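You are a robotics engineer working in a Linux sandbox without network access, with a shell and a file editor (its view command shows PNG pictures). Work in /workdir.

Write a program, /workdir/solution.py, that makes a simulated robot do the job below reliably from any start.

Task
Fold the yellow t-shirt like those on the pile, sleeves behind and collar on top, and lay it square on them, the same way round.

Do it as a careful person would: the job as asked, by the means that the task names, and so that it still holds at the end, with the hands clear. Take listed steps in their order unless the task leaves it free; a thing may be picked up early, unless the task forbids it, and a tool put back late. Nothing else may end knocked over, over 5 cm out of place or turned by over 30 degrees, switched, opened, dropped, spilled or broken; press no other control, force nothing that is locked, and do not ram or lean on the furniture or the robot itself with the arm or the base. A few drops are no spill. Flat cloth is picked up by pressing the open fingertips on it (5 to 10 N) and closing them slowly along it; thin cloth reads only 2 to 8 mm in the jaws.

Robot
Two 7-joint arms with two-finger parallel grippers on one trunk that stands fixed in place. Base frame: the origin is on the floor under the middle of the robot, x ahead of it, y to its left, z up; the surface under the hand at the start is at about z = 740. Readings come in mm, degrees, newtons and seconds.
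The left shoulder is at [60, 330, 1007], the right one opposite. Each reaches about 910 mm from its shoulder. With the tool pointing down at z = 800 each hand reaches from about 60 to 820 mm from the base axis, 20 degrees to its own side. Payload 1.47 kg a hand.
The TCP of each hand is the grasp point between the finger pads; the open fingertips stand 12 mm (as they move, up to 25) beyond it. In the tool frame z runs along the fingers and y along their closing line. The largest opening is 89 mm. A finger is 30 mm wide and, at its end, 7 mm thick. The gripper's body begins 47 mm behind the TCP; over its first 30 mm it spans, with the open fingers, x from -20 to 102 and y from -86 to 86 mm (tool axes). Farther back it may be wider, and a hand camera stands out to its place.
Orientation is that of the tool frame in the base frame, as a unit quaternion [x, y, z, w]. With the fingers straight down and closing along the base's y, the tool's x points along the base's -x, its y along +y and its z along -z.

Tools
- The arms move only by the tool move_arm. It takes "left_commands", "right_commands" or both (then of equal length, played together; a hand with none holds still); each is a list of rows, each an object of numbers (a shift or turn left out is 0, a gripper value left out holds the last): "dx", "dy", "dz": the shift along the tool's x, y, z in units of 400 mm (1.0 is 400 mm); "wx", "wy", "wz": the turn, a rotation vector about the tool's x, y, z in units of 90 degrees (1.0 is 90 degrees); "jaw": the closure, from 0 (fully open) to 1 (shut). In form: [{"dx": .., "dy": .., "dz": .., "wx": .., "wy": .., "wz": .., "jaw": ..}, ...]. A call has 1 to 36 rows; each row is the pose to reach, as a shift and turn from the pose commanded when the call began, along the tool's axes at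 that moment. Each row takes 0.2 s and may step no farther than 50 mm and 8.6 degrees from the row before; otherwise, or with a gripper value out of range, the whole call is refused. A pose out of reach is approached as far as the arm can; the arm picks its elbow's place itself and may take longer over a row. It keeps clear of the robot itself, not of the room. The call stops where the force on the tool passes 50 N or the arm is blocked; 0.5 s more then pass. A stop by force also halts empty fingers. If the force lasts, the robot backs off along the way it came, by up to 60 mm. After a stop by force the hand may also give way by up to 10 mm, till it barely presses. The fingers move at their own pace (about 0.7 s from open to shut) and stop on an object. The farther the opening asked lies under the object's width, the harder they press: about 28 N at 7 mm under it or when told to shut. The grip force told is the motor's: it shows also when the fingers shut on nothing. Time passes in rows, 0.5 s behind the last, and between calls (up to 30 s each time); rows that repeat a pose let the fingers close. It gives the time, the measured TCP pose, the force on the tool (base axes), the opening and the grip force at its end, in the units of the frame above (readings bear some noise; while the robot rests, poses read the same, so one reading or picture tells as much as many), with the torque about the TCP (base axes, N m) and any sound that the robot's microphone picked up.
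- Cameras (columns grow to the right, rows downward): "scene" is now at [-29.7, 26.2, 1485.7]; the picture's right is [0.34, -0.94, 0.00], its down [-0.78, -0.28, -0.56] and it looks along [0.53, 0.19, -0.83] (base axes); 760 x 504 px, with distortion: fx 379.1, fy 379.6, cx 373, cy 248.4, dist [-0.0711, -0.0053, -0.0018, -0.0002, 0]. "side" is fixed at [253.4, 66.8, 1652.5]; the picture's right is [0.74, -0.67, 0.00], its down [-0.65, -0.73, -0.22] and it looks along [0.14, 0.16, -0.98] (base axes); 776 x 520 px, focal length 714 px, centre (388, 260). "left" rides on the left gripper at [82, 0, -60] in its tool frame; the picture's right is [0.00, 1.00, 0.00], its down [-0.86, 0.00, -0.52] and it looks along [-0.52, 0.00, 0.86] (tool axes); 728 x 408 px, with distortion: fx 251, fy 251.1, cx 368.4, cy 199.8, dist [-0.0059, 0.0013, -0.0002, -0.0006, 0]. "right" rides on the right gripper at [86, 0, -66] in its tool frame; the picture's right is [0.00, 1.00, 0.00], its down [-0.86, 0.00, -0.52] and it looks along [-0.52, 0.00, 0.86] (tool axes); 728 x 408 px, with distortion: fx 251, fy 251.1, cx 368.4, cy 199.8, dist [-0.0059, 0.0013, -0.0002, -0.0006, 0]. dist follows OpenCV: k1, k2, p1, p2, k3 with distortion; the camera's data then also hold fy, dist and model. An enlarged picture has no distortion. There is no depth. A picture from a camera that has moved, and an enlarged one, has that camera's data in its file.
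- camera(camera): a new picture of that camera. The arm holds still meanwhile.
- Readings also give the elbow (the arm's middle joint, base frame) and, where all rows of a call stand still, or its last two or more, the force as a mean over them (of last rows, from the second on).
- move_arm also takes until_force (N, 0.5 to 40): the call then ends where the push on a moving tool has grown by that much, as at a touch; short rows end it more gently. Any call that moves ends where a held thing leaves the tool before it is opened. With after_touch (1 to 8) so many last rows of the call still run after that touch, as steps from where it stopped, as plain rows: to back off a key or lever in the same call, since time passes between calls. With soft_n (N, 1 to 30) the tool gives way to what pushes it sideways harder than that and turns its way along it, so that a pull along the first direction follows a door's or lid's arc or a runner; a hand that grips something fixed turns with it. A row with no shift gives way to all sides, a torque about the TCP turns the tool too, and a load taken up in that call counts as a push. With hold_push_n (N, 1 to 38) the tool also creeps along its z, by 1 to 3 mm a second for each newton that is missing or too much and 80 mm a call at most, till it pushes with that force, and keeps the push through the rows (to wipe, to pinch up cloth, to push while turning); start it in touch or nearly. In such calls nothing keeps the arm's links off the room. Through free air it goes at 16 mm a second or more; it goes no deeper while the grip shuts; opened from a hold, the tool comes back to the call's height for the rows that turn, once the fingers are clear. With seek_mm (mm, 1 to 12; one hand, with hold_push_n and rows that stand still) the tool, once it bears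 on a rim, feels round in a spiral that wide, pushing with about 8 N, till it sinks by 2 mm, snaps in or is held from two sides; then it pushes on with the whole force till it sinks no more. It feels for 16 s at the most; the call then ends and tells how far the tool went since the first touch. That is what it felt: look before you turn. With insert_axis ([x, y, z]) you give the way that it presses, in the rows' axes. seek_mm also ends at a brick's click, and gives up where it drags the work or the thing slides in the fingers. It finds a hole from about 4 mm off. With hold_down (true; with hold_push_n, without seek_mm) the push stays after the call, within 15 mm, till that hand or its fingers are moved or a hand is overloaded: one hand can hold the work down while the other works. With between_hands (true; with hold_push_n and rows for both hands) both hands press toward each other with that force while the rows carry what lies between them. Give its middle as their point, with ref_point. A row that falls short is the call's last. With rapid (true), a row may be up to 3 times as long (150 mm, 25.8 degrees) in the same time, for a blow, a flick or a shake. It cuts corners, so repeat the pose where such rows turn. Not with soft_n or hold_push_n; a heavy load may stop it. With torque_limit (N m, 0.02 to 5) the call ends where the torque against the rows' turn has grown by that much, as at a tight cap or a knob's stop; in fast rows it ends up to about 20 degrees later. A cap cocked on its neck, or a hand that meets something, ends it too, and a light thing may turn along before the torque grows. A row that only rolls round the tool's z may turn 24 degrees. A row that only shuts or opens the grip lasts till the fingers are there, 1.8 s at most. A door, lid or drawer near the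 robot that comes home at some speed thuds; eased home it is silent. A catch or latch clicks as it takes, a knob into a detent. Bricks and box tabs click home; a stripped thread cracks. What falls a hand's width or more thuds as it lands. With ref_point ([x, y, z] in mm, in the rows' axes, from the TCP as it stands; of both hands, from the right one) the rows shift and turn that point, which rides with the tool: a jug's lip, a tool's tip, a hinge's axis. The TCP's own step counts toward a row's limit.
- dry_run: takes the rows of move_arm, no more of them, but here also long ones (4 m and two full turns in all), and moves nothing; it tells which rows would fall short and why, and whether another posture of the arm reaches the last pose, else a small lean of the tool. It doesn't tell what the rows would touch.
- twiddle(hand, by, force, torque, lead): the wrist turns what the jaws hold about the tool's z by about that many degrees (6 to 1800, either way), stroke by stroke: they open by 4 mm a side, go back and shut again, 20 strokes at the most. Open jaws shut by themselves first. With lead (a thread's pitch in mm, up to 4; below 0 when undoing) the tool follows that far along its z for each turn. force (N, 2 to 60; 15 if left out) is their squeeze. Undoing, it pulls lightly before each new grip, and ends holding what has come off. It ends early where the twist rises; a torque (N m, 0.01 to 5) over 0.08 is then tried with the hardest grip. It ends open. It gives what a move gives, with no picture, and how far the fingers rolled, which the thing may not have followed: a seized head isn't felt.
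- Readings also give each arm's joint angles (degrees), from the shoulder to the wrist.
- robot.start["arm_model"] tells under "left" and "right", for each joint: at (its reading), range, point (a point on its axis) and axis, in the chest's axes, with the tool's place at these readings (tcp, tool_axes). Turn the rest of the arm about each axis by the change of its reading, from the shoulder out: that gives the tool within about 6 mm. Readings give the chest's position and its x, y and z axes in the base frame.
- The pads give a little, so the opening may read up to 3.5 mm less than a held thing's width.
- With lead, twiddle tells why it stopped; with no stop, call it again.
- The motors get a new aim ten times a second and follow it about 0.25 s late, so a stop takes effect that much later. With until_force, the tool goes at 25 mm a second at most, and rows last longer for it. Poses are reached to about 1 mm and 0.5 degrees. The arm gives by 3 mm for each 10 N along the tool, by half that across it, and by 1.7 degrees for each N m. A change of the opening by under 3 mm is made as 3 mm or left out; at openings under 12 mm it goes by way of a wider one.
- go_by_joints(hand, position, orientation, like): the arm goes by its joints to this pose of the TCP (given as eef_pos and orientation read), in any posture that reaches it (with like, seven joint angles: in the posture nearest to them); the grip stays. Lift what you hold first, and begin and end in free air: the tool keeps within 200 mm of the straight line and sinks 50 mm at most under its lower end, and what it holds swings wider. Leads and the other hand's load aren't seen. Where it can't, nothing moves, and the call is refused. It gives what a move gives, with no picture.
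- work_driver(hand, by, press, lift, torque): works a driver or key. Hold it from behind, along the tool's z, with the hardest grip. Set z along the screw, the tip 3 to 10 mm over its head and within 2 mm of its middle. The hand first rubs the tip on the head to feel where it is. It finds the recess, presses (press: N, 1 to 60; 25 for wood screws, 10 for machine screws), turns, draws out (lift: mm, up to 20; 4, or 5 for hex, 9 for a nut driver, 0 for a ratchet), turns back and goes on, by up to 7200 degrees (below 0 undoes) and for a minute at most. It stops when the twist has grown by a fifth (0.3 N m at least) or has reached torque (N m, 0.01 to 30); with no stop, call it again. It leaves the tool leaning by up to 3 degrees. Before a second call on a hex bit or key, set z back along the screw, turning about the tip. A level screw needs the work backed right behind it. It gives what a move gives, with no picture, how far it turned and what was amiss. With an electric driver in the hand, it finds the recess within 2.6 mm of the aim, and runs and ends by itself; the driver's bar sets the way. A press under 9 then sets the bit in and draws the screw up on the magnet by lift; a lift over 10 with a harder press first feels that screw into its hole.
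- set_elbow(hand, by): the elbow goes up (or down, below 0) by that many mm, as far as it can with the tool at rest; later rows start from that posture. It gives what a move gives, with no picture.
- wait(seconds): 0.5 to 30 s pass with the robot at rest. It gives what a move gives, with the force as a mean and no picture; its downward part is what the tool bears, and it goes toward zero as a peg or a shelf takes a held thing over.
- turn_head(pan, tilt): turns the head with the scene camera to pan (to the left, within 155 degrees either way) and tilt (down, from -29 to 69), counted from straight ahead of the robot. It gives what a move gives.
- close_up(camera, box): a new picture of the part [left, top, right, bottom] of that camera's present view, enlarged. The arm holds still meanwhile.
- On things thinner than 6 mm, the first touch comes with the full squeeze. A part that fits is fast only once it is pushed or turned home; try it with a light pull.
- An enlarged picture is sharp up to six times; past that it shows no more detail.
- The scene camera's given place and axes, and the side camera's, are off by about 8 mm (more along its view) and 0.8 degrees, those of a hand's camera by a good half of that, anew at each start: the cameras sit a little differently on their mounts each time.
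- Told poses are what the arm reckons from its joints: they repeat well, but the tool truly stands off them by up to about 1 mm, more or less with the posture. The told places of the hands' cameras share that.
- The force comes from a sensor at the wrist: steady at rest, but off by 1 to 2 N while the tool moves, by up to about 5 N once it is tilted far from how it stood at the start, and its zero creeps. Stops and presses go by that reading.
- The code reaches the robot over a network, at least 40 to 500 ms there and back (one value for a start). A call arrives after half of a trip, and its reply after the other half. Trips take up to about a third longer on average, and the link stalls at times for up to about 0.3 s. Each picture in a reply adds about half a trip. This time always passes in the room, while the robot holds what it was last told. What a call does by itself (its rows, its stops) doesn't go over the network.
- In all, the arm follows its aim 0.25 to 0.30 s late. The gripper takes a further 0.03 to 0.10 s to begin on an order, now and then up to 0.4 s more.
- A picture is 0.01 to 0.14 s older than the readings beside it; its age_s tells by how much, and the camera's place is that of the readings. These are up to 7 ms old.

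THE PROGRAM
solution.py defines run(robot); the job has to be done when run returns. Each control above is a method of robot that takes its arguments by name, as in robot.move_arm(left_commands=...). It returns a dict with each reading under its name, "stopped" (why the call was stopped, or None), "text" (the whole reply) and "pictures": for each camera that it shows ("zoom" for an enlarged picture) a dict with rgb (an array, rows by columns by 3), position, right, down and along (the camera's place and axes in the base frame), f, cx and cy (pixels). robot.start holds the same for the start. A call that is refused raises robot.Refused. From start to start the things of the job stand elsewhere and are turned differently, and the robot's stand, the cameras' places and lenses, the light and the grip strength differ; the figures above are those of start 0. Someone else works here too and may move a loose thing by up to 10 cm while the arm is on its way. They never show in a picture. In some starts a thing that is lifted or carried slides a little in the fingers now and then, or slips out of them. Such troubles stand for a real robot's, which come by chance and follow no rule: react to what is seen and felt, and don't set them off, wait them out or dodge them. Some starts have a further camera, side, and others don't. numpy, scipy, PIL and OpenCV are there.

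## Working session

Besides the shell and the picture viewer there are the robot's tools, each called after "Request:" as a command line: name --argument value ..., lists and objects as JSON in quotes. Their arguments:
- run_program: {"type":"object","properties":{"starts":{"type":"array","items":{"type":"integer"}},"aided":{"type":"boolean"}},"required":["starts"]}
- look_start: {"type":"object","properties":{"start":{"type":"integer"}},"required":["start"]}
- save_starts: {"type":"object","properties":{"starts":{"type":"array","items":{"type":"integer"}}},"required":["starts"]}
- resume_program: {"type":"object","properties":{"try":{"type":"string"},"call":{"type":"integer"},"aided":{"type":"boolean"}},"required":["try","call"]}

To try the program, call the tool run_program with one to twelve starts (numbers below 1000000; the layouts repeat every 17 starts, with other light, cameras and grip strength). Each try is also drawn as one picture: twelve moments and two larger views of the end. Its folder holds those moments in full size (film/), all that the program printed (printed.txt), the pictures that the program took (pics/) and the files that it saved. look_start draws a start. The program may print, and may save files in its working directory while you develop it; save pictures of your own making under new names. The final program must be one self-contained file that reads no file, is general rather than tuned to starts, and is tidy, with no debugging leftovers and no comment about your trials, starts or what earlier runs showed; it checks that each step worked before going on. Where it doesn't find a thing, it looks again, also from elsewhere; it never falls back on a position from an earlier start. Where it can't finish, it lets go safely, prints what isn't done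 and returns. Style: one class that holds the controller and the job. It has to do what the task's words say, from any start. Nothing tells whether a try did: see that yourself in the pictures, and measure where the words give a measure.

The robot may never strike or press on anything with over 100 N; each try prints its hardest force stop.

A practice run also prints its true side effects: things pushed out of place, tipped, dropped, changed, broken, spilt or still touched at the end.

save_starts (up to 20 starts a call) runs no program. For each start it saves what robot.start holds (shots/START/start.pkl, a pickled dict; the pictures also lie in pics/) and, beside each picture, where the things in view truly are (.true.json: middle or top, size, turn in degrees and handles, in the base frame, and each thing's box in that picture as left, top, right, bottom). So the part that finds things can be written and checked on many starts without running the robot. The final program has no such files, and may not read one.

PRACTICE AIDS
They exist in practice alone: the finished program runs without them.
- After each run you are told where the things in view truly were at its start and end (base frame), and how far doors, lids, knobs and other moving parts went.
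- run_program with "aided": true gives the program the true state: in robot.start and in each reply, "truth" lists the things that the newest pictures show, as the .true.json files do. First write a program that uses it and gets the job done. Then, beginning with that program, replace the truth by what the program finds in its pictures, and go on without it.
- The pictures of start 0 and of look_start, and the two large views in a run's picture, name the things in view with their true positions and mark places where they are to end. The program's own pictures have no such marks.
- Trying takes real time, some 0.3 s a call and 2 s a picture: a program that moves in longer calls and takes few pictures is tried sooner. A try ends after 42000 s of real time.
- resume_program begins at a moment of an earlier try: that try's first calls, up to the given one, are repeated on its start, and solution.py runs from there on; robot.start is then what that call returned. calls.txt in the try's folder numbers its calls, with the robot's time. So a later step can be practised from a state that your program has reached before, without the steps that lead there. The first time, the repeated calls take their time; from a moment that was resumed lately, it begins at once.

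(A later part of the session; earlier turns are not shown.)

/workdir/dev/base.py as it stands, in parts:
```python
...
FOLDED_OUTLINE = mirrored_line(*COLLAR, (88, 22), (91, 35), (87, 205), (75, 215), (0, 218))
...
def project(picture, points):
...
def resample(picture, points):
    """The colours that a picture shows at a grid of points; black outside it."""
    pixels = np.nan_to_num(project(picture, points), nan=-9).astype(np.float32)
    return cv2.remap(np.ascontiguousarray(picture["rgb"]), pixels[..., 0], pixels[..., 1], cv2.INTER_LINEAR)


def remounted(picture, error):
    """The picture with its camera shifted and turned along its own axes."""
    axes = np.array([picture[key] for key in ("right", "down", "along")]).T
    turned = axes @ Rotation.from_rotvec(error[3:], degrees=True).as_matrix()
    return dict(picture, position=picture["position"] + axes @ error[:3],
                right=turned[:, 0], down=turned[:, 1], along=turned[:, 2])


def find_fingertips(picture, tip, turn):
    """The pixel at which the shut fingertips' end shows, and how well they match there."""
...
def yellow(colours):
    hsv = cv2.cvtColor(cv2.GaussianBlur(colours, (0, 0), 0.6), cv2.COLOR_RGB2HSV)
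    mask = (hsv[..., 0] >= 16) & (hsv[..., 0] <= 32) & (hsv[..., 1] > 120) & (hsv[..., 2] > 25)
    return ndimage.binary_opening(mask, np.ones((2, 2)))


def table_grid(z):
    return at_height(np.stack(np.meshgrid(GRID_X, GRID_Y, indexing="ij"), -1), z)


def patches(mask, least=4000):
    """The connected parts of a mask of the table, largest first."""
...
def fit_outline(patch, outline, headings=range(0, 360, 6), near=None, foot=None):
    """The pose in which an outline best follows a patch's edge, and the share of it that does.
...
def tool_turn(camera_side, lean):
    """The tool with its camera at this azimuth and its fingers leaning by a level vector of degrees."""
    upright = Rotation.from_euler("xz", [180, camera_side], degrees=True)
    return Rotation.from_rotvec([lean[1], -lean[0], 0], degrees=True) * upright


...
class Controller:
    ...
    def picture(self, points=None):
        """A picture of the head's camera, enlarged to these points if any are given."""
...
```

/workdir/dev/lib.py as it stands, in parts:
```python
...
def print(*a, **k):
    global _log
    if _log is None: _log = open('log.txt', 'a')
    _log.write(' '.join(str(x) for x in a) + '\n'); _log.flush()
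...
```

```bash
cd /workdir && cut -c1-200 runs/011_start7/log.txt; ls runs/011_start10 runs/011_start10/pics
```

```text
#1 go_by_joints rows 0 wall 7/7 t=3.1
      r [ 479.9 -480.   134.4] F [0.2, -0.1, 0.7] gap 88.8 0.0 q [-12, 0, -8, 128, 0, 52, -20]
#2 go_by_joints rows 0 wall 8/14 t=7.1
      l [599.7 199.8 165.1] F [-0.3, -0.1, 0.2] gap 88.8 0.0 q [16, 18, -3, 100, 1, 62, 13]
#3 turn_head rows 0 wall 3/17 t=8.3
#5 move_arm rows 2 wall 2/21 t=9.7
      l [600.4 200.  164.8] F [-0.2, 0.1, -0.1] gap 0.0 22.7 q [16, 18, -3, 100, 1, 62, 13]
      r [ 520.3 -499.7  135. ] F [0.2, -0.2, 0.1] gap 0.0 22.3 q [-12, 8, -8, 119, 1, 53, -21]
#8 move_arm rows 3 wall 3/26 t=11.4
      l [519.3  49.1 184.9] F [-0.1, -0.1, 0.0] gap 0.0 23.1 q [28, 14, 4, 102, -1, 64, 32]
      r [ 680.  -398.1  134.5] F [0.1, 0.0, -0.4] gap 0.0 22.2 q [-4, 34, -3, 82, 2, 65, -8]
#11 move_arm rows 4 wall 4/33 t=13.4
      l [501.2 101.4 285.6] F [-0.2, 0.1, -0.2] gap 0.0 22.6 q [25, 3, 2, 99, 0, 77, 27]
      r [ 449.  -300.8  284. ] F [0.3, -0.4, -0.2] gap 0.0 23.2 q [3, -18, 1, 121, 0, 76, 4]
#14 move_arm rows 4 wall 5/41 t=16.0
      l [328.5 499.6 258.7] F [0.0, 0.2, 0.0] gap 0.0 23.1 q [2, -36, -26, 136, -15, 78, 3]
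      r [ 330.4 -618.5  259.6] F [0.1, -0.4, -0.1] gap 0.0 22.9 q [-16, -18, -28, 124, -9, 73, -19]
   ready [ 10.4   4.6 -14.6  -0.8   0.8   0.7] [499.6 217.4   0.3] 204.0 -153.76182552536957
truth [([386.0, -69.0, 770.0], None), ([392.0, 215.0, 771.0], -89.0), ([402.0, 220.0, 750.0], -91.0)]
#17 move_arm rows 12 wall 69/116 t=21.1
      r [365.8 -63.5  30.7] F [0.2, -0.2, 0.5] gap 9.2 27.9 q [16, 7, 25, 142, -6, 32, 25]
#18 move_arm rows 19 wall 190/305 t=26.4
      r [ 504.4 -800.5  305. ] F [0.3, -0.3, 0.7] gap 60.0 0.0 q [-22, 16, -29, 90, 10, 54, -23]
#19 move_arm rows 2 wall 3/309 t=27.5
      l [330.6 500.  259.7] F [0.3, 0.1, 0.1] gap 0.0 22.6 q [2, -36, -26, 136, -15, 77, 3]
      r [ 330.5 -619.4  260.4] F [-0.2, 0.1, 0.0] gap 60.0 0.1 q [-17, -18, -26, 124, -8, 72, -19]
   look heap
   turn 0 [] None
   pinch {'left': (array([292.,   4.]), 329, array([0., 0.]))}
#20 move_arm rows 7 wall 4/312 t=29.6
      l [291.8   3.6  14.8] F [-0.1, -0.3, 0.0] gap 20.0 0.1 q [37, 8, 17, 143, -5, 29, 26]
#21 move_arm rows 10 wall 4/317 t=32.3
      l [293.1   4.7  -0.2] F [-1.9, 2.6, 8.0] gap 0.0 22.5 q [37, 11, 16, 144, -7, 26, 28]
   pinched {'left': np.float64(-0.2)}
#22 move_arm rows 23 wall 10/327 t=38.3
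      l [669.1  75.   18.3] F [0.1, -0.2, 0.1] gap 0.0 23.2 q [12, 50, 15, 75, -14, 56, -95]
   look rope
   turn 1 ['left'] None
   pinch {'right': (array([ 399., -295.]), -131, array([-0.,  0.]))}
#23 move_arm rows 8 wall 5/332 t=41.3
      r [ 398.9 -296.8   11.8] F [0.1, -0.4, 0.0] gap 24.4 0.0 q [-21, -1, 27, 156, 0, 25, 137]
#24 move_arm rows 10 wall 5/337 t=43.9
      r [ 399.1 -295.3   -0.8] F [-3.1, -0.7, 9.0] gap 0.0 23.0 q [-21, 2, 26, 155, -3, 23, 139]
   pinched {'right': np.float64(-0.8)}
   turn 2 ['left', 'right'] None
#25 move_arm rows 9 wall 7/345 t=46.4
      l [256.5  70.5 376.5] F [0.7, 0.1, -0.7] gap 0.0 22.4 q [14, -20, 23, 106, 17, 105, -53]
      r [ 255.5 -377.7  373.3] F [0.6, 0.4, -0.3] gap 0.0 22.8 q [-14, -37, 2, 119, -2, 112, 77]
#26 move_arm rows 5 wall 6/351 t=48.8
      l [254.8  93.8 376.9] F [-0.1, -0.4, -0.1] gap 0.0 22.7 q [13, -23, 20, 108, 16, 106, -56]
      r [ 255.2 -402.   377. ] F [-0.2, 0.5, 0.4] gap 0.0 22.6 q [-15, -35, 0, 118, -4, 112, 74]
   hang 496
#27 move_arm rows 13 wall 10/361 t=52.2
      l [680.5  94.1   7.4] F [-0.2, 0.1, -0.2] gap 0.0 23.0 q [10, 59, 15, 61, -7, 67, -68]
      r [ 679.6 -400.8    7.3] F [-0.1, 0.3, 0.3] gap 0.0 22.4 q [-7, 57, 3, 61, -5, 76, 86]
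   look laid
   fits [ 435. -181.  149.] 0.31 [ 493. -132.  140.] 0.68
#28 move_arm rows 4 wall 5/366 t=53.8
      r [ 680.  -400.4   79.1] F [-0.4, 0.5, -0.3] gap 22.0 0.1 q [-7, 50, 3, 61, -4, 80, 86]
   pinch {'right': (array([ 394., -267.]), 13, array([0., 0.]))}
#29 move_arm rows 8 wall 6/372 t=56.0
      r [ 394.2 -266.    11.4] F [0.3, -0.3, 0.2] gap 24.8 0.0 q [-10, -1, 21, 156, 1, 24, -3]
#30 move_arm rows 10 wall 8/379 t=58.8
      r [ 393.9 -266.2   -0.7] F [-3.1, -1.4, 9.1] gap 0.0 22.6 q [-10, 2, 20, 156, -2, 22, -1]
   pinched {'right': np.float64(-0.7)}
   turn 3 ['left', 'right'] None
#31 move_arm rows 9 wall 7/387 t=61.4
      l [254.8  70.6 375.6] F [0.0, -0.2, 0.0] gap 0.0 22.7 q [11, -21, 25, 106, 18, 105, -54]
      r [ 254.4 -380.3  373.6] F [-0.5, -0.2, 0.7] gap 0.0 22.8 q [-37, -39, 15, 119, 4, 112, 65]
#32 move_arm rows 5 wall 5/391 t=63.0
      l [256.   94.5 376.8] F [0.2, -0.2, 0.0] gap 0.0 22.5 q [10, -23, 23, 107, 17, 107, -57]
      r [ 255.6 -401.3  375.8] F [-0.1, 0.1, 0.2] gap 0.0 22.5 q [-37, -37, 14, 118, 1, 112, 63]
   hang 496
#33 move_arm rows 13 wall 8/399 t=66.4
      l [681.1  91.9   9.1] F [0.0, -0.2, -0.1] gap 0.0 22.1 q [9, 59, 17, 60, -8, 68, -68]
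      r [ 679.4 -401.2    7.7] F [0.3, -0.3, 0.6] gap 0.0 22.4 q [-18, 59, 22, 60, -20, 78, 93]
   look laid
   fits [ 325. -153.  180.] 0.55 [ 339. -153.  180.] 1.0
#34 move_arm rows 4 wall 4/403 t=67.9
      l [679.1  92.   78.1] F [0.2, -0.3, -0.7] gap 22.0 0.0 q [8, 51, 18, 63, -7, 71, -67]
      r [ 680.  -399.3   79. ] F [-0.1, 0.1, 0.0] gap 22.0 0.1 q [-18, 52, 22, 61, -19, 82, 93]
   pinch {'left': (array([344., -17.]), 270, array([ 6., -0.])), 'right': (array([ 344., -289.]), 270, array([ 6., -5.]))}
#35 move_arm rows 5 wall 5/408 t=70.7
      l [343.6 -17.1  12.3] F [0.1, -0.3, -0.2] gap 26.0 0.0 q [26, 15, 24, 136, -23, 28, -20]
      r [ 344.  -289.1   11.3] F [0.2, -0.9, 0.4] gap 26.0 0.2 q [-24, -15, 42, 170, 14, 17, 95]
#36 move_arm rows 10 wall 5/413 t=73.3
      l [345.1 -16.8   0.5] F [-2.5, 0.2, 7.5] gap 0.0 22.5 q [27, 17, 23, 136, -26, 26, -18]
      r [ 344.9 -290.1    1.3] F [-1.2, -2.8, 5.2] gap 0.0 22.3 q [-29, -12, 46, 170, 8, 14, 98]
   pinched {'left': np.float64(-0.0), 'right': np.float64(-0.3)}
   turn 4 ['left', 'right'] 283.3060194396526
#37 move_arm rows 8 wall 7/420 t=75.7
      l [214.5 -13.8 454.1] F [0.2, 0.0, -0.1] gap 0.0 22.4 q [23, -2, 28, 78, 20, 118, -32]
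      r [ 213.8 -294.5  455.7] F [-0.5, 0.5, 0.4] gap 0.0 22.3 q [-19, -32, 14, 101, 6, 134, 85]
   hang 281
#38 move_arm rows 15 wall 10/431 t=80.1
      l [703.6 -12.7   7.8] F [0.1, -0.1, -0.1] gap 0.0 22.3 q [15, 61, 18, 61, -6, 51, -64]
      r [ 704.  -295.3    6.3] F [0.2, -0.2, 0.2] gap 0.0 23.0 q [-7, 59, 18, 61, -15, 72, 99]
   look laid
   fits [ 274. -153.  180.] 1.0 [ 304. -256.  207.] 0.63
#39 move_arm rows 22 wall 13/444 t=85.4
      l [337.9  18.6   4.9] F [0.3, -0.3, -0.2] gap 0.0 22.0 q [31, 12, 16, 140, -7, 28, 54]
      r [622.   21.4   5.2] F [0.1, -0.3, 0.3] gap 0.0 23.0 q [13, 56, 30, 72, -29, 59, 46]
#40 move_arm rows 12 wall 9/453 t=89.3
      l [329.9 500.4 259.3] F [-0.1, -0.3, -0.1] gap 22.0 0.0 q [1, -36, -26, 136, -15, 77, 3]
      r [ 330.  -620.7  258.1] F [0.1, -0.1, 0.1] gap 22.0 0.1 q [-46, -16, 0, 124, 0, 72, -27]
   look swap
   pinch {'left': (array([616.,  28.]), 0, array([-0., -6.])), 'right': (array([344.,  28.]), 0, array([-0., -6.]))}
#41 move_arm rows 8 wall 6/459 t=92.6
      l [615.2  27.7  10.8] F [0.1, -0.3, -0.1] gap 24.8 0.0 q [28, 42, -1, 89, 8, 46, 22]
      r [343.8  29.1  13.8] F [-0.1, -0.1, 0.6] gap 24.8 0.1 q [-70, -34, 122, 124, 36, 47, 28]
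#42 move_arm rows 10 wall 8/467 t=95.3
      l [617.   27.2   0.4] F [-0.9, 2.9, 7.3] gap 0.0 22.9 q [28, 44, -1, 89, 8, 45, 21]
      r [343.7  27.2   1.1] F [-1.8, -2.5, 8.6] gap 0.0 22.4 q [-72, -36, 124, 124, 38, 46, 27]
   pinched {'left': np.float64(-0.1), 'right': np.float64(0.6)}
   turn 5 ['left', 'right'] 283.2966858439667
#43 move_arm rows 9 wall 9/476 t=98.2
      l [215.1 -11.6 455.1] F [-0.1, -0.4, 0.1] gap 0.0 22.7 q [48, -2, 3, 78, 20, 117, 148]
      r [ 214.2 -295.2  454.8] F [-0.9, 0.2, 0.4] gap 0.0 22.6 q [2, -31, 3, 101, 4, 133, -84]
   hang 284
#44 move_arm rows 15 wall 15/491 t=102.8
      l [702.2 -12.4   5.8] F [-0.1, -0.5, -0.1] gap 0.0 22.6 q [25, 60, 0, 61, 12, 51, 108]
      r [ 703.8 -295.8    4.4] F [-0.3, -0.1, 0.4] gap 0.0 22.9 q [2, 58, 2, 60, -2, 71, -86]
   look laid
   fits [ 274. -153.  180.] 1.0 [ 304. -256.  207.] 0.63
#45 move_arm rows 12 wall 10/500 t=106.8
      l [330.8 499.2 258.7] F [-0.2, -0.3, -0.1] gap 22.0 0.1 q [-4, -34, -22, 136, -13, 76, 1]
      r [ 329.5 -622.   257.2] F [0.1, -0.5, 0.5] gap 22.0 0.1 q [-22, -17, -22, 124, -6, 72, -22]
   look flat
   pinch {'left': (array([413.,  61.]), -25, array([-3., -5.]))}
#46 move_arm rows 6 wall 6/506 t=109.4
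      l [410.4  61.6  12.7] F [0.1, -0.2, -0.1] gap 24.8 0.1 q [28, 14, 7, 136, 9, 30, 3]
#47 move_arm rows 10 wall 7/513 t=112.0
      l [412.8  60.8   0.2] F [-0.2, 3.7, 8.0] gap 0.0 22.2 q [29, 16, 7, 135, 8, 28, 3]
   pinched {'left': np.float64(-0.3)}
   fold sleeve 118
#48 move_arm rows 9 wall 7/520 t=114.6
      l [ 412.3 -179.4   11.7] F [0.0, -0.3, -0.1] gap 0.0 22.5 q [55, 57, 6, 61, -13, 78, 38]
#49 move_arm rows 6 wall 5/525 t=116.4
      l [ 412.9 -209.    85.2] F [-0.2, 0.1, -0.4] gap 22.0 0.1 q [56, 50, 6, 62, -14, 77, 40]
   pinch {'left': (array([684.,  -2.]), 0, array([ 5., -6.]))}
#50 move_arm rows 5 wall 4/529 t=118.1
      l [684.7  -4.   14.9] F [0.0, -0.8, 0.9] gap 24.8 0.0 q [25, 54, 4, 68, 0, 50, 27]
#51 move_arm rows 10 wall 7/536 t=120.7
      l [686.1  -0.1   1.9] F [1.1, 2.9, 6.7] gap 0.0 20.4 q [25, 56, 4, 68, 0, 49, 27]
   pinched {'left': np.float64(0.3)}
   fold hem 57
#52 move_arm rows 5 wall 6/542 t=123.1
      l [ 683.7 -118.9   12.7] F [0.3, -0.4, 0.0] gap 0.0 21.1 q [47, 62, -12, 63, -16, 39, 54]
#53 move_arm rows 6 wall 4/547 t=125.1
      l [ 686.6 -147.6   86.6] F [0.2, 0.3, 0.2] gap 22.0 0.1 q [50, 57, -13, 61, -17, 42, 56]
#54 move_arm rows 6 wall 5/551 t=127.1
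      l [331.6 499.4 259.4] F [0.8, -0.6, 0.0] gap 22.0 0.1 q [18, -42, -37, 135, -24, 81, 12]
   look side_left
   pinch {'right': (array([ 413., -369.]), 385, array([-3.,  5.]))}
#55 move_arm rows 5 wall 5/556 t=128.7
      r [ 412.4 -369.1   10.6] F [0.2, 0.4, 0.9] gap 24.8 0.1 q [0, 4, -8, 150, 11, 31, -43]
#56 move_arm rows 10 wall 7/564 t=131.4
      r [ 412.6 -368.8   -0.3] F [-0.6, -0.7, 8.6] gap 0.0 22.5 q [0, 6, -8, 150, 12, 28, -44]
   pinched {'right': np.float64(-0.8)}
   fold sleeve 120
#57 move_arm rows 9 wall 8/571 t=133.9
      r [ 410.7 -125.3   17.8] F [-0.9, 0.6, 1.1] gap 0.0 22.6 q [22, 18, 15, 128, -24, 52, 30]
#58 move_arm rows 6 wall 5/576 t=135.8
      r [411.9 -96.2  92.9] F [-0.6, 0.1, 0.7] gap 22.0 0.0 q [24, 12, 18, 121, -18, 64, 27]
   pinch {'right': (array([ 686., -304.]), 360, array([-0.,  6.]))}
#59 move_arm rows 5 wall 4/581 t=137.6
      r [ 686.9 -303.    11.3] F [0.0, -0.6, 0.3] gap 25.6 0.0 q [-4, 44, 6, 87, 2, 50, -2]
#60 move_arm rows 10 wall 7/588 t=140.2
      r [ 687.  -304.9   -0.8] F [-0.8, -3.1, 7.1] gap 0.0 22.9 q [-4, 45, 6, 87, 2, 48, -1]
   pinched {'right': np.float64(-1.3)}
   fold hem 56
#61 move_arm rows 5 wall 5/593 t=142.0
      r [ 685.1 -186.5    9. ] F [-0.1, 0.0, 0.6] gap 0.0 22.9 q [22, 52, -5, 72, -16, 63, 28]
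#62 move_arm rows 6 wall 6/599 t=143.8
      r [ 686.5 -159.1   86.1] F [-0.1, 0.2, 0.8] gap 22.0 0.0 q [24, 50, -4, 63, -15, 75, 27]
#63 move_arm rows 5 wall 6/605 t=146.4
      r [ 332.5 -619.6  261.1] F [-0.2, -0.4, 0.6] gap 22.0 0.0 q [-8, -20, -34, 123, -11, 73, -17]
   look side_right
   pinch {'left': (array([686., -72.]), 0, array([ 10., -10.])), 'right': (array([ 686., -236.]), 360, array([-0., 10.]))}
#64 move_arm rows 8 wall 10/615 t=150.0
      l [686.8 -72.1  22.3] F [-0.1, 0.0, -0.5] gap 34.8 0.1 q [40, 58, -14, 65, 20, 46, 22]
      r [ 685.5 -237.6   18.3] F [-0.2, -1.0, 0.7] gap 34.8 0.1 q [13, 44, -10, 86, 22, 52, -8]
#65 move_arm rows 10 wall 8/624 t=152.6
      l [689.5 -75.8   3. ] F [-2.4, 0.8, 5.0] gap 0.0 23.1 q [40, 61, -13, 61, 20, 46, 22]
      r [ 686.5 -233.5   -0.3] F [-1.0, -1.6, 4.0] gap 0.0 22.6 q [13, 46, -10, 86, 22, 50, -8]
   pinched {'left': np.float64(-0.0), 'right': np.float64(-1.2)}
   half 6 {'left': np.float64(434.5342910645678), 'right': np.float64(434.35653166001543)}
#66 move_arm rows 13 wall 11/635 t=155.9
      l [329.3 -75.7  20.9] F [0.4, 0.0, -0.1] gap 0.0 23.2 q [72, 15, -14, 138, 2, 13, 57]
      r [ 333.4 -234.6   18.2] F [-0.4, -1.0, 0.0] gap 0.0 22.8 q [25, -12, -10, 167, 19, 23, -2]
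#67 move_arm rows 9 wall 7/641 t=158.5
      l [329.5 500.1 258.9] F [0.0, -0.1, -0.3] gap 22.0 0.1 q [35, -53, -46, 134, -35, 89, 23]
      r [ 329.6 -620.3  259.5] F [-0.6, -0.6, 1.1] gap 22.0 0.0 q [-6, -20, -36, 123, -11, 73, -17]
   look half
   pinch {'left': (array([492., -90.]), 450, array([-12.,  -0.])), 'right': (array([ 492., -218.]), 270, array([-12.,  -0.]))}
#68 move_arm rows 7 wall 9/650 t=161.3
      l [490.8 -88.   23.6] F [-0.1, 0.1, -0.4] gap 39.6 0.0 q [56, 47, -21, 79, 24, 68, 118]
      r [ 490.  -218.7   25.2] F [-0.4, 0.0, 0.8] gap 40.4 0.0 q [11, 20, 3, 121, 2, 51, 102]
#69 move_arm rows 10 wall 7/658 t=164.0
      l [487.7 -90.8   1.8] F [-0.2, -0.2, -0.5] gap 0.0 23.1 q [56, 48, -20, 81, 26, 64, 118]
      r [ 487.3 -217.5    3.1] F [-0.3, -0.3, 0.7] gap 0.0 22.7 q [11, 22, 3, 122, 2, 47, 102]
   pinched {'left': np.float64(0.7), 'right': np.float64(2.1)}
#70 move_arm rows 11 wall 13/670 t=167.6
      l [332.6 -92.  277.4] F [0.0, -0.2, -0.5] gap 0.0 23.1 q [78, 5, -21, 99, 2, 76, 146]
      r [ 332.2 -218.   278.2] F [-0.5, -0.4, 0.6] gap 0.0 23.0 q [13, -37, 7, 137, 4, 80, 108]
#71 move_arm rows 15 wall 13/684 t=171.4
      l [521.4 282.6 278.2] F [0.2, -0.2, -0.6] gap 0.0 22.8 q [57, -5, -49, 108, -4, 75, 100]
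      r [525.2 153.7 279.4] F [0.0, -1.0, 0.2] gap 0.0 22.9 q [32, 34, 24, 62, -14, 76, 143]
#72 move_arm rows 13 wall 12/696 t=174.8
      l [292.  279.5  55.7] F [0.1, -0.4, -0.4] gap 0.0 22.3 q [45, -34, -33, 170, -34, 48, 132]
      r [293.1 153.3  57.2] F [0.5, -1.9, 0.2] gap 0.0 22.7 q [124, 32, -52, 124, -10, 29, 176]
#73 move_arm rows 11 wall 9/705 t=178.4
      l [330.4 499.9 259.7] F [-0.4, -0.1, -0.5] gap 22.0 0.0 q [51, -67, -50, 131, -45, 101, 36]
      r [ 330.3 -619.6  261.6] F [-0.5, -0.7, 0.4] gap 22.0 0.0 q [108, 17, -158, 123, 6, 73, -32]
runs/011_start10:
calls.txt
film
film.png
log.txt
pics
printed.txt
solution.py

runs/011_start10/pics:
000_left.json
000_left.png
000_right.json
000_right.png
000_scene.json
000_scene.png
000_side.json
000_side.png
005_scene.json
005_scene.png
007_zoom.json
007_zoom.png
008_zoom.json
008_zoom.png
011_zoom.json
011_zoom.png
012_zoom.json
012_zoom.png
014_zoom.json
014_zoom.png
015_zoom.json
015_zoom.png
018_scene.json
018_scene.png
```

View /workdir/runs/011_start10/pics/018_scene.png

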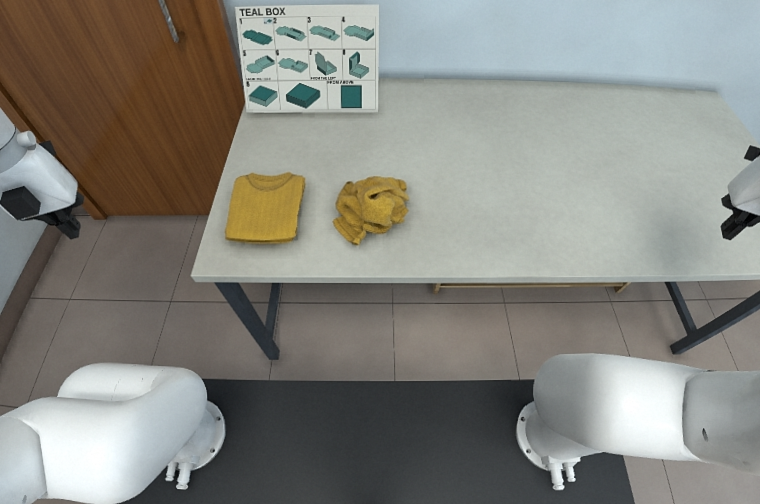

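```bash
cd /workdir && tail -n 22 runs/011_start14/log.txt | cut -c1-300; echo; tail -n 14 runs/011_start13/log.txt | cut -c1-300; echo; tail -n 24 runs/011_start0/log.txt | cut -c1-300; cat dev/fake.py
```

```text
   look side_right
   pinch {'left': (array([686., -22.]), 0, array([  5., -10.])), 'right': (array([ 686., -186.]), 360, array([-0., 10.]))}
#59 move_arm rows 8 wall 7/642 t=157.9
      l [684.9 -22.   19.2] F [-0.3, 0.2, -0.3] gap 34.0 0.0 q [42, 57, -23, 67, 33, 53, 11]
      r [ 687.1 -189.7   13.2] F [0.1, -0.1, 0.0] gap 34.8 0.1 q [13, 45, -5, 84, 16, 51, 0]
#60 move_arm rows 10 wall 10/652 t=160.8
      l [687.9 -25.3   2.1] F [-1.0, 1.6, 4.9] gap 0.0 23.0 q [41, 60, -23, 65, 33, 52, 12]
      r [ 685.7 -183.5    0.1] F [-2.0, -1.4, 5.1] gap 0.0 21.2 q [13, 46, -4, 84, 17, 49, -1]
   pinched {'left': np.float64(0.0), 'right': np.float64(-0.8)}
   half 6 {'left': np.float64(434.52382558103824), 'right': np.float64(434.35863168382025)}
#61 move_arm rows 13 wall 11/663 t=164.4
      l [331.4 -24.3  21.1] F [-0.2, 0.2, -0.5] gap 0.0 22.8 q [77, 11, -23, 144, 21, 16, 36]
      r [ 334.  -185.5   18.7] F [0.1, 0.1, 0.1] gap 0.0 21.1 q [26, -9, 0, 164, 24, 22, 3]
#62 move_arm rows 9 wall 8/672 t=167.2
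      l [332.1 500.1 259.4] F [0.2, 0.0, -0.2] gap 22.0 0.2 q [37, -54, -47, 133, -36, 90, 24]
      r [ 331.1 -619.1  260.5] F [0.4, -0.2, -0.3] gap 22.0 0.1 q [-8, -20, -34, 124, -11, 73, -18]
   look half
   pinch {'left': (array([294., -40.]), 270, array([12.,  0.])), 'right': (array([ 296., -168.]), 270, array([ 12., -10.]))}
#63 move_arm rows 8 wall 12/684 t=171.5
      l [303.4  -9.7  17.3] F [10.8, 48.7, 1.6] gap 39.5 0.0 q [-52, -20, 115, 147, 30, 20, -49]
      r [ 298.4 -177.5   25.1] F [-10.4, -48.6, -1.3] gap 40.5 0.0 q [-4, -26, 56, 172, 23, 20, 119]
   NOT THERE

   pinched {'right': np.float64(-0.3)}
   fold hem 55
#61 move_arm rows 5 wall 7/596 t=143.5
      r [ 683.5 -188.6    8.8] F [0.1, -0.5, -0.1] gap 0.0 20.6 q [21, 52, -3, 72, -18, 64, 28]
#62 move_arm rows 6 wall 5/601 t=145.3
      r [ 684.9 -159.8   85.7] F [0.3, -0.1, -0.4] gap 22.0 0.1 q [23, 50, -2, 64, -16, 75, 27]
#63 move_arm rows 5 wall 5/606 t=147.2
      r [ 329.8 -620.4  261.2] F [-0.5, 0.1, 0.5] gap 22.0 0.1 q [-10, -19, -32, 124, -10, 73, -18]
   look side_right
   pinch {'left': (array([294., -88.]), 270, array([12., -0.])), 'right': (array([ 296., -216.]), 270, array([ 12., -20.]))}
#64 move_arm rows 8 wall 6/612 t=149.0 left hand out of reach, approached as far as the arm can: row 6 (row 6: the arm would meet the other arm; short by 34.0 mm and 6.0 degrees) right hand out of reach, approached as far as the arm can: row 6 (row 6: the arm would meet the other arm; short by 12.0 
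      l [296.8 -40.7  85.8] F [2.1, 26.8, -3.3] gap 40.3 0.0 q [67, 1, -6, 139, -16, 35, -10]
      r [ 293.5 -240.7   87.7] F [-1.3, -27.0, 3.1] gap 40.3 0.0 q [-1, -45, 47, 170, 14, 47, 115]
   NOT THERE

      l [327.2 498.7 259. ] F [0.0, -0.1, -0.3] gap 21.9 0.1 q [48, -66, -49, 133, -44, 100, 34]
      r [ 328.2 -620.5  259.1] F [0.0, -0.1, -0.1] gap 21.9 0.0 q [-11, -19, -32, 124, -10, 73, -18]
   look half
   pinch {'left': (array([492.,  64.]), 450, array([-12.,  -0.])), 'right': (array([492., -64.]), 270, array([-12.,  -0.]))}
#68 move_arm rows 7 wall 9/661 t=164.8
      l [493.1  64.6  29.5] F [0.4, 0.0, 0.1] gap 39.9 0.1 q [71, 41, -50, 104, 40, 66, 93]
      r [493.2 -63.4  30.3] F [-0.1, -0.2, 0.1] gap 39.9 0.0 q [16, 29, 14, 107, -2, 55, 120]
#69 move_arm rows 10 wall 9/670 t=167.5
      l [487.4  64.5   1.9] F [0.4, -0.1, 0.0] gap 0.0 23.2 q [71, 43, -48, 106, 42, 62, 92]
      r [487.7 -63.5   2.7] F [0.1, -0.1, -0.2] gap 0.0 20.2 q [17, 32, 14, 108, -2, 51, 121]
   pinched {'left': np.float64(0.9), 'right': np.float64(1.7)}
#70 move_arm rows 11 wall 13/683 t=171.2
      l [332.   62.4 278.2] F [0.0, -0.2, -0.4] gap 0.0 22.7 q [99, -28, -44, 123, -20, 79, 153]
      r [333.2 -63.1 278.1] F [0.1, -0.2, -0.1] gap 0.0 20.2 q [21, -20, 20, 123, 7, 76, 128]
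#71 move_arm rows 17 wall 14/697 t=175.4
      l [523.5 528.4 277.3] F [-0.1, -0.5, -0.1] gap 0.0 22.6 q [89, -50, -78, 95, -49, 96, 100]
      r [521.2 400.5 290.9] F [-1.4, 0.1, -0.7] gap 0.0 19.7 q [48, 49, 17, 60, -25, 21, 162]
#72 move_arm rows 13 wall 15/712 t=179.1 left hand out of reach, approached as far as the arm can: row 11 (row 11: the arm would meet the other arm; short by 8.0 mm and 1.0 degrees) right hand out of reach, approached as far as the arm can: row 11 (row 11: the arm would meet the other arm; short by 
      l [312.8 531.7  89.8] F [-0.4, -1.3, -0.2] gap 0.0 22.3 q [15, -90, -81, 163, -77, 68, 87]
      r [315.6 402.6  96.2] F [-0.3, 0.3, -0.7] gap 0.0 19.8 q [97, 60, -34, 62, -2, 44, 175]
   NOT THERE
#73 move_arm rows 12 wall 10/722 t=183.3
      l [329.1 500.1 260.1] F [-0.1, -0.2, -0.3] gap 21.9 0.1 q [54, -71, -49, 131, -47, 104, 38]
      r [ 329.6 -619.4  260.9] F [0.0, -0.2, 0.0] gap 21.9 0.0 q [68, -90, -48, 116, -68, 127, 32]
"""Kinematic stand-in for the robot, to catch refused rows, unreachable poses and crashes before a real try."""
import pickle, json, sys, numpy as np, cv2
from scipy.spatial.transform import Rotation as Rot
sys.path.insert(0,'/workdir/dev')
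from kin import Arm
class Fake:
    class Refused(Exception): pass
    def __init__(s,n):
        s.start=pickle.load(open(f'/workdir/shots/{n}/start.pkl','rb')); s.start['truth']=json.load(open(f'/workdir/shots/{n}/pics/000_scene.true.json'))['things']
        s.st={k:v for k,v in s.start.items() if k not in('pictures','arm_model')}; s.st['text']=''
        s.arm={h:Arm(s.start['arm_model'][h],np.array(s.start['chest position'])) for h in('left','right')}
    def reply(s,**k): return dict(s.st,pictures={},**k)
    def put(s,h,p,R,q0=None):
        q,e1,e2=s.arm[h].ik(p,R.as_matrix(),s.st[h+'_joint angles'] if q0 is None else q0,rest=0.0)
        s.st[h+'_joint angles']=q.tolist(); s.st[h+'_eef_pos']=list(np.round(p,1)); s.st[h+'_orientation']=list(R.as_quat())
        if e1>2 or e2>1: s.st['text']+=f'SHORT {h} {np.round(p)} {e1:.0f} {e2:.0f} q {np.round(q)}\n'
    def move_arm(s,left_commands=None,right_commands=None,rapid=False,**k):
        s.st['text']=''
        for h,rows in(('left',left_commands),('right',right_commands)):
            if not rows: continue
            assert len(rows)<=36
            p0=np.array(s.st[h+'_eef_pos']);R0=Rot.from_quat(s.st[h+'_orientation']); pp,Rp=p0,R0
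            for r in rows:
                p=p0+R0.apply([400*r.get(a,0) for a in('dx','dy','dz')]); R=R0*Rot.from_rotvec([90*r.get(a,0) for a in('wx','wy','wz')],degrees=True)
                f=3 if rapid else 1
                if np.linalg.norm(p-pp)>50*f or np.degrees((Rp.inv()*R).magnitude())>8.6*f: raise s.Refused(f'{h} step')
                s.put(h,p,R); pp,Rp=p,R
            s.st[h+'_finger_gap']=max(2,89*(1-rows[-1]['jaw'])); n=len(rows)
        s.st['t']=round(s.st['t']+0.2*n+0.8,1); return s.reply()
    def go_by_joints(s,hand,position,orientation,like): s.st['text']=''; s.put(hand,np.array(position),Rot.from_quat(orientation),like); return s.reply()
    def turn_head(s,**k): return s.reply()
    def wait(s,**k): return s.reply()
    def camera(s,camera): return dict(text='',stopped=None,pictures={camera:s.start['pictures'][camera]})
    def close_up(s,camera,box): return dict(text='',stopped=None,pictures={'zoom':s.start['pictures'][camera]})
```

```bash
cd /workdir && cat runs/011_start10/pics/018_scene.json | head -50; cat > /tmp/t.py <<'E'
import sys,json; sys.path.insert(0,'/workdir/dev')
from job import *
from PIL import Image
def load(p):
    j=json.load(open(p+'.json')); print(j.keys())
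    d={k:(np.array(v) if isinstance(v,list) else v) for k,v in j.items()}; d['rgb']=np.array(Image.open(p+'.png').convert('RGB')); return d
for s in (10,11):
    p=load(f'/workdir/runs/011_start{s}/pics/018_scene')
    p.setdefault('f',p.get('fx'))
    top=776; eye=p['position']
    foot=lambda P: eye[:2]+(P-eye[:2])*(eye[2]-top)/(eye[2]-750)
    for patch in patches(yellow(resample(p,table_grid(top))),15000):
        print(patch.area,patch.points.min(0),patch.points.max(0),fit_outline(patch,FOLDED_OUTLINE,range(-42,43,6),None,foot))
E
python3 /tmp/t.py
```

```text
{"position": [-23.8, 0.1, 1487.1], "right": [0.0015, -1.0, 0.0], "down": [-0.8184, -0.0012, -0.5747], "along": [0.5747, 0.0008, -0.8184], "f": 379.7, "cx": 373.0, "cy": 248.4, "fy": 380.2, "dist": [-0.0711, -0.0053, -0.0018, -0.0002, 0], "model": "radial", "age_s": 0.046}dict_keys(['position', 'right', 'down', 'along', 'f', 'cx', 'cy', 'fy', 'dist', 'model', 'age_s'])
38376.0 [492. 182.] [720. 364.] (array([ 7.27122761e+02,  2.75191405e+02, -6.27204674e-01]), 0.8728813559322034)
28452.0 [488. -82.] [706.  96.] (array([716.5551345 ,  10.01239291,   2.37437462]), 0.2542372881355932)Traceback (most recent call last):
  File "/tmp/t.py", line 8, in <module>
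    p=load(f'/workdir/runs/011_start{s}/pics/018_scene')
  File "/tmp/t.py", line 5, in load
    j=json.load(open(p+'.json')); print(j.keys())
                ~~~~^^^^^^^^^^^
FileNotFoundError: [Errno 2] No such file or directory: '/workdir/runs/011_start11/pics/018_scene.json'
```

```bash
cd /workdir && cat runs/011_start10/log.txt | cut -c1-150; ls runs/011_start11/pics; cat > /tmp/t.py <<'E'
import sys,json,glob,re; sys.path.insert(0,'/workdir/dev')
from job import *
from PIL import Image
np.set_printoptions(precision=1,suppress=True)
def load(p):
    j=json.load(open(p+'.json'))
    d={k:(np.array(v) if isinstance(v,list) else v) for k,v in j.items()}; d['rgb']=np.array(Image.open(p+'.png').convert('RGB')); return d
for s in (10,11):
    d=f'/workdir/runs/011_start{s}'
    tips=[np.array(m.split(),float)+[0,0,740] for m in re.findall(r'[lr] \[([^\]]*)\] F',open(d+'/log.txt').read())][2:8]
    zs=[load(f[:-5]) for f in sorted(glob.glob(d+'/pics/*zoom.json'))]
    S=[]
    for z,t in zip(zs,tips):
        px,m=find_fingertips(z,t,tool_turn(0,(0,0))); print(px-project(z,t),round(m,2)); S.append((z,t,px))
    def misfit(error):
        return np.concatenate([(project(remounted(picture, error), tip) - pixel) * np.linalg.norm(tip - picture["position"])/ picture["f"] / 0.7 for picture, tip, pixel in S] + [error / [8, 8, 8, 0.8, 0.8, 0.8]])
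    mount=least_squares(misfit, np.zeros(6), loss="soft_l1", f_scale=2.0).x; print(mount,misfit(mount))
    p=remounted(load(sorted(glob.glob(d+'/pics/*scene.json'))[-1][:-5]),mount)
    top=776; eye=p['position']
    foot=lambda P: eye[:2]+(P-eye[:2])*(eye[2]-top)/(eye[2]-750)
    for patch in patches(yellow(resample(p,table_grid(top))),15000):
        print(patch.area,patch.points.min(0),patch.points.max(0),fit_outline(patch,FOLDED_OUTLINE,range(-42,43,6),None,foot))
E
python3 /tmp/t.py
```

```text
#1 go_by_joints rows 0 wall 6/6 t=3.4
      r [ 480.3 -480.2  134.6] F [0.1, -0.3, -0.1] gap 88.9 0.0 q [-6, 0, -14, 128, 0, 51, -20]
#2 go_by_joints rows 0 wall 7/13 t=7.7
      l [600.7 200.3 164.9] F [0.1, 0.0, 0.0] gap 88.9 0.0 q [18, 18, -4, 100, 2, 62, 13]
#3 turn_head rows 0 wall 4/16 t=9.3
#5 move_arm rows 2 wall 5/24 t=12.0
      l [599.8 200.  165.3] F [0.2, -0.1, 0.2] gap 0.0 18.1 q [18, 18, -4, 100, 2, 62, 12]
      r [ 519.6 -499.4  135. ] F [0.0, -0.4, -0.2] gap 0.0 18.2 q [-6, 8, -14, 118, 3, 54, -22]
#8 move_arm rows 3 wall 4/33 t=15.3
      l [519.5  49.3 185.1] F [0.2, -0.2, 0.5] gap 0.0 18.0 q [29, 14, 2, 103, 0, 63, 32]
      r [ 679.5 -399.   134.4] F [-0.1, -0.2, 0.0] gap 0.0 18.4 q [0, 33, -8, 82, 5, 64, -10]
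#11 move_arm rows 4 wall 4/44 t=18.9
      l [499.7 100.4 284.8] F [0.0, -0.1, 0.0] gap 0.0 17.9 q [27, 3, 1, 99, 0, 77, 28]
      r [ 450.1 -299.4  285.7] F [-0.3, -0.2, -0.1] gap 0.0 17.8 q [9, -17, -4, 121, -1, 76, 6]
#14 move_arm rows 4 wall 6/54 t=23.1
      l [329.8 500.3 260.2] F [0.0, -0.3, 0.1] gap 0.0 18.0 q [1, -36, -26, 136, -15, 78, 3]
      r [ 331.9 -619.6  260.2] F [0.1, -0.6, -0.1] gap 0.0 18.1 q [-10, -19, -32, 123, -10, 73, -18]
000_left.json
000_left.png
000_right.json
000_right.png
000_scene.json
000_scene.png
000_side.json
000_side.png
005_scene.json
005_scene.png
007_zoom.json
007_zoom.png
008_zoom.json
008_zoom.png
010_zoom.json
010_zoom.png
011_zoom.json
011_zoom.png
014_zoom.json
014_zoom.png
015_zoom.json
015_zoom.png
017_scene.json
017_scene.png
[ -6.5 -51.3] 0.76
[-21.6 -42.6] 0.94
[-29.7 -90.2] 0.46
[-13.8 -44.5] 0.9
[ -6.2 -55.2] 0.69
[-20.5 -49. ] 0.9
[ 2.1  6.7 -9.  -1.   0.2 -0.1] [-0.4 -1.5  0.4 -0.5  9.8 17.2 -0.4  0.4 -1.3 -0.6 -0.4  0.1  0.3  0.8
 -1.1 -1.3  0.2 -0.1]
36840.0 [464. 174.] [688. 356.] (array([694.7, 269.3,   2.5]), 0.6694915254237288)
27396.0 [462. -86.] [672.  90.] (array([680.6,  10. ,   5.4]), 0.2711864406779661)
[-12.3  11.7] 0.8
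[ 9.3 11.4] 0.94
[-7.3 13.3] 0.51
[3.2 9.4] 0.92
[-8.3  8. ] 0.74
[9.4 9. ] 0.96
[-1.  -0.1 11.4  0.4  0.2  0. ] [ 0.3 -0.2 -0.3 -0.2  0.2 -0.4  0.1  0.2 -0.6  0.5  0.2  0.  -0.1 -0.
  1.4  0.5  0.2  0.1]
36988.0 [466. 174.] [690. 356.] (array([697.3, 270.4,   2.9]), 0.7288135593220338)
27856.0 [ 484. -112.] [668. 102.] (array([665.2, -30.7, -17.7]), 0.3305084745762712)
```

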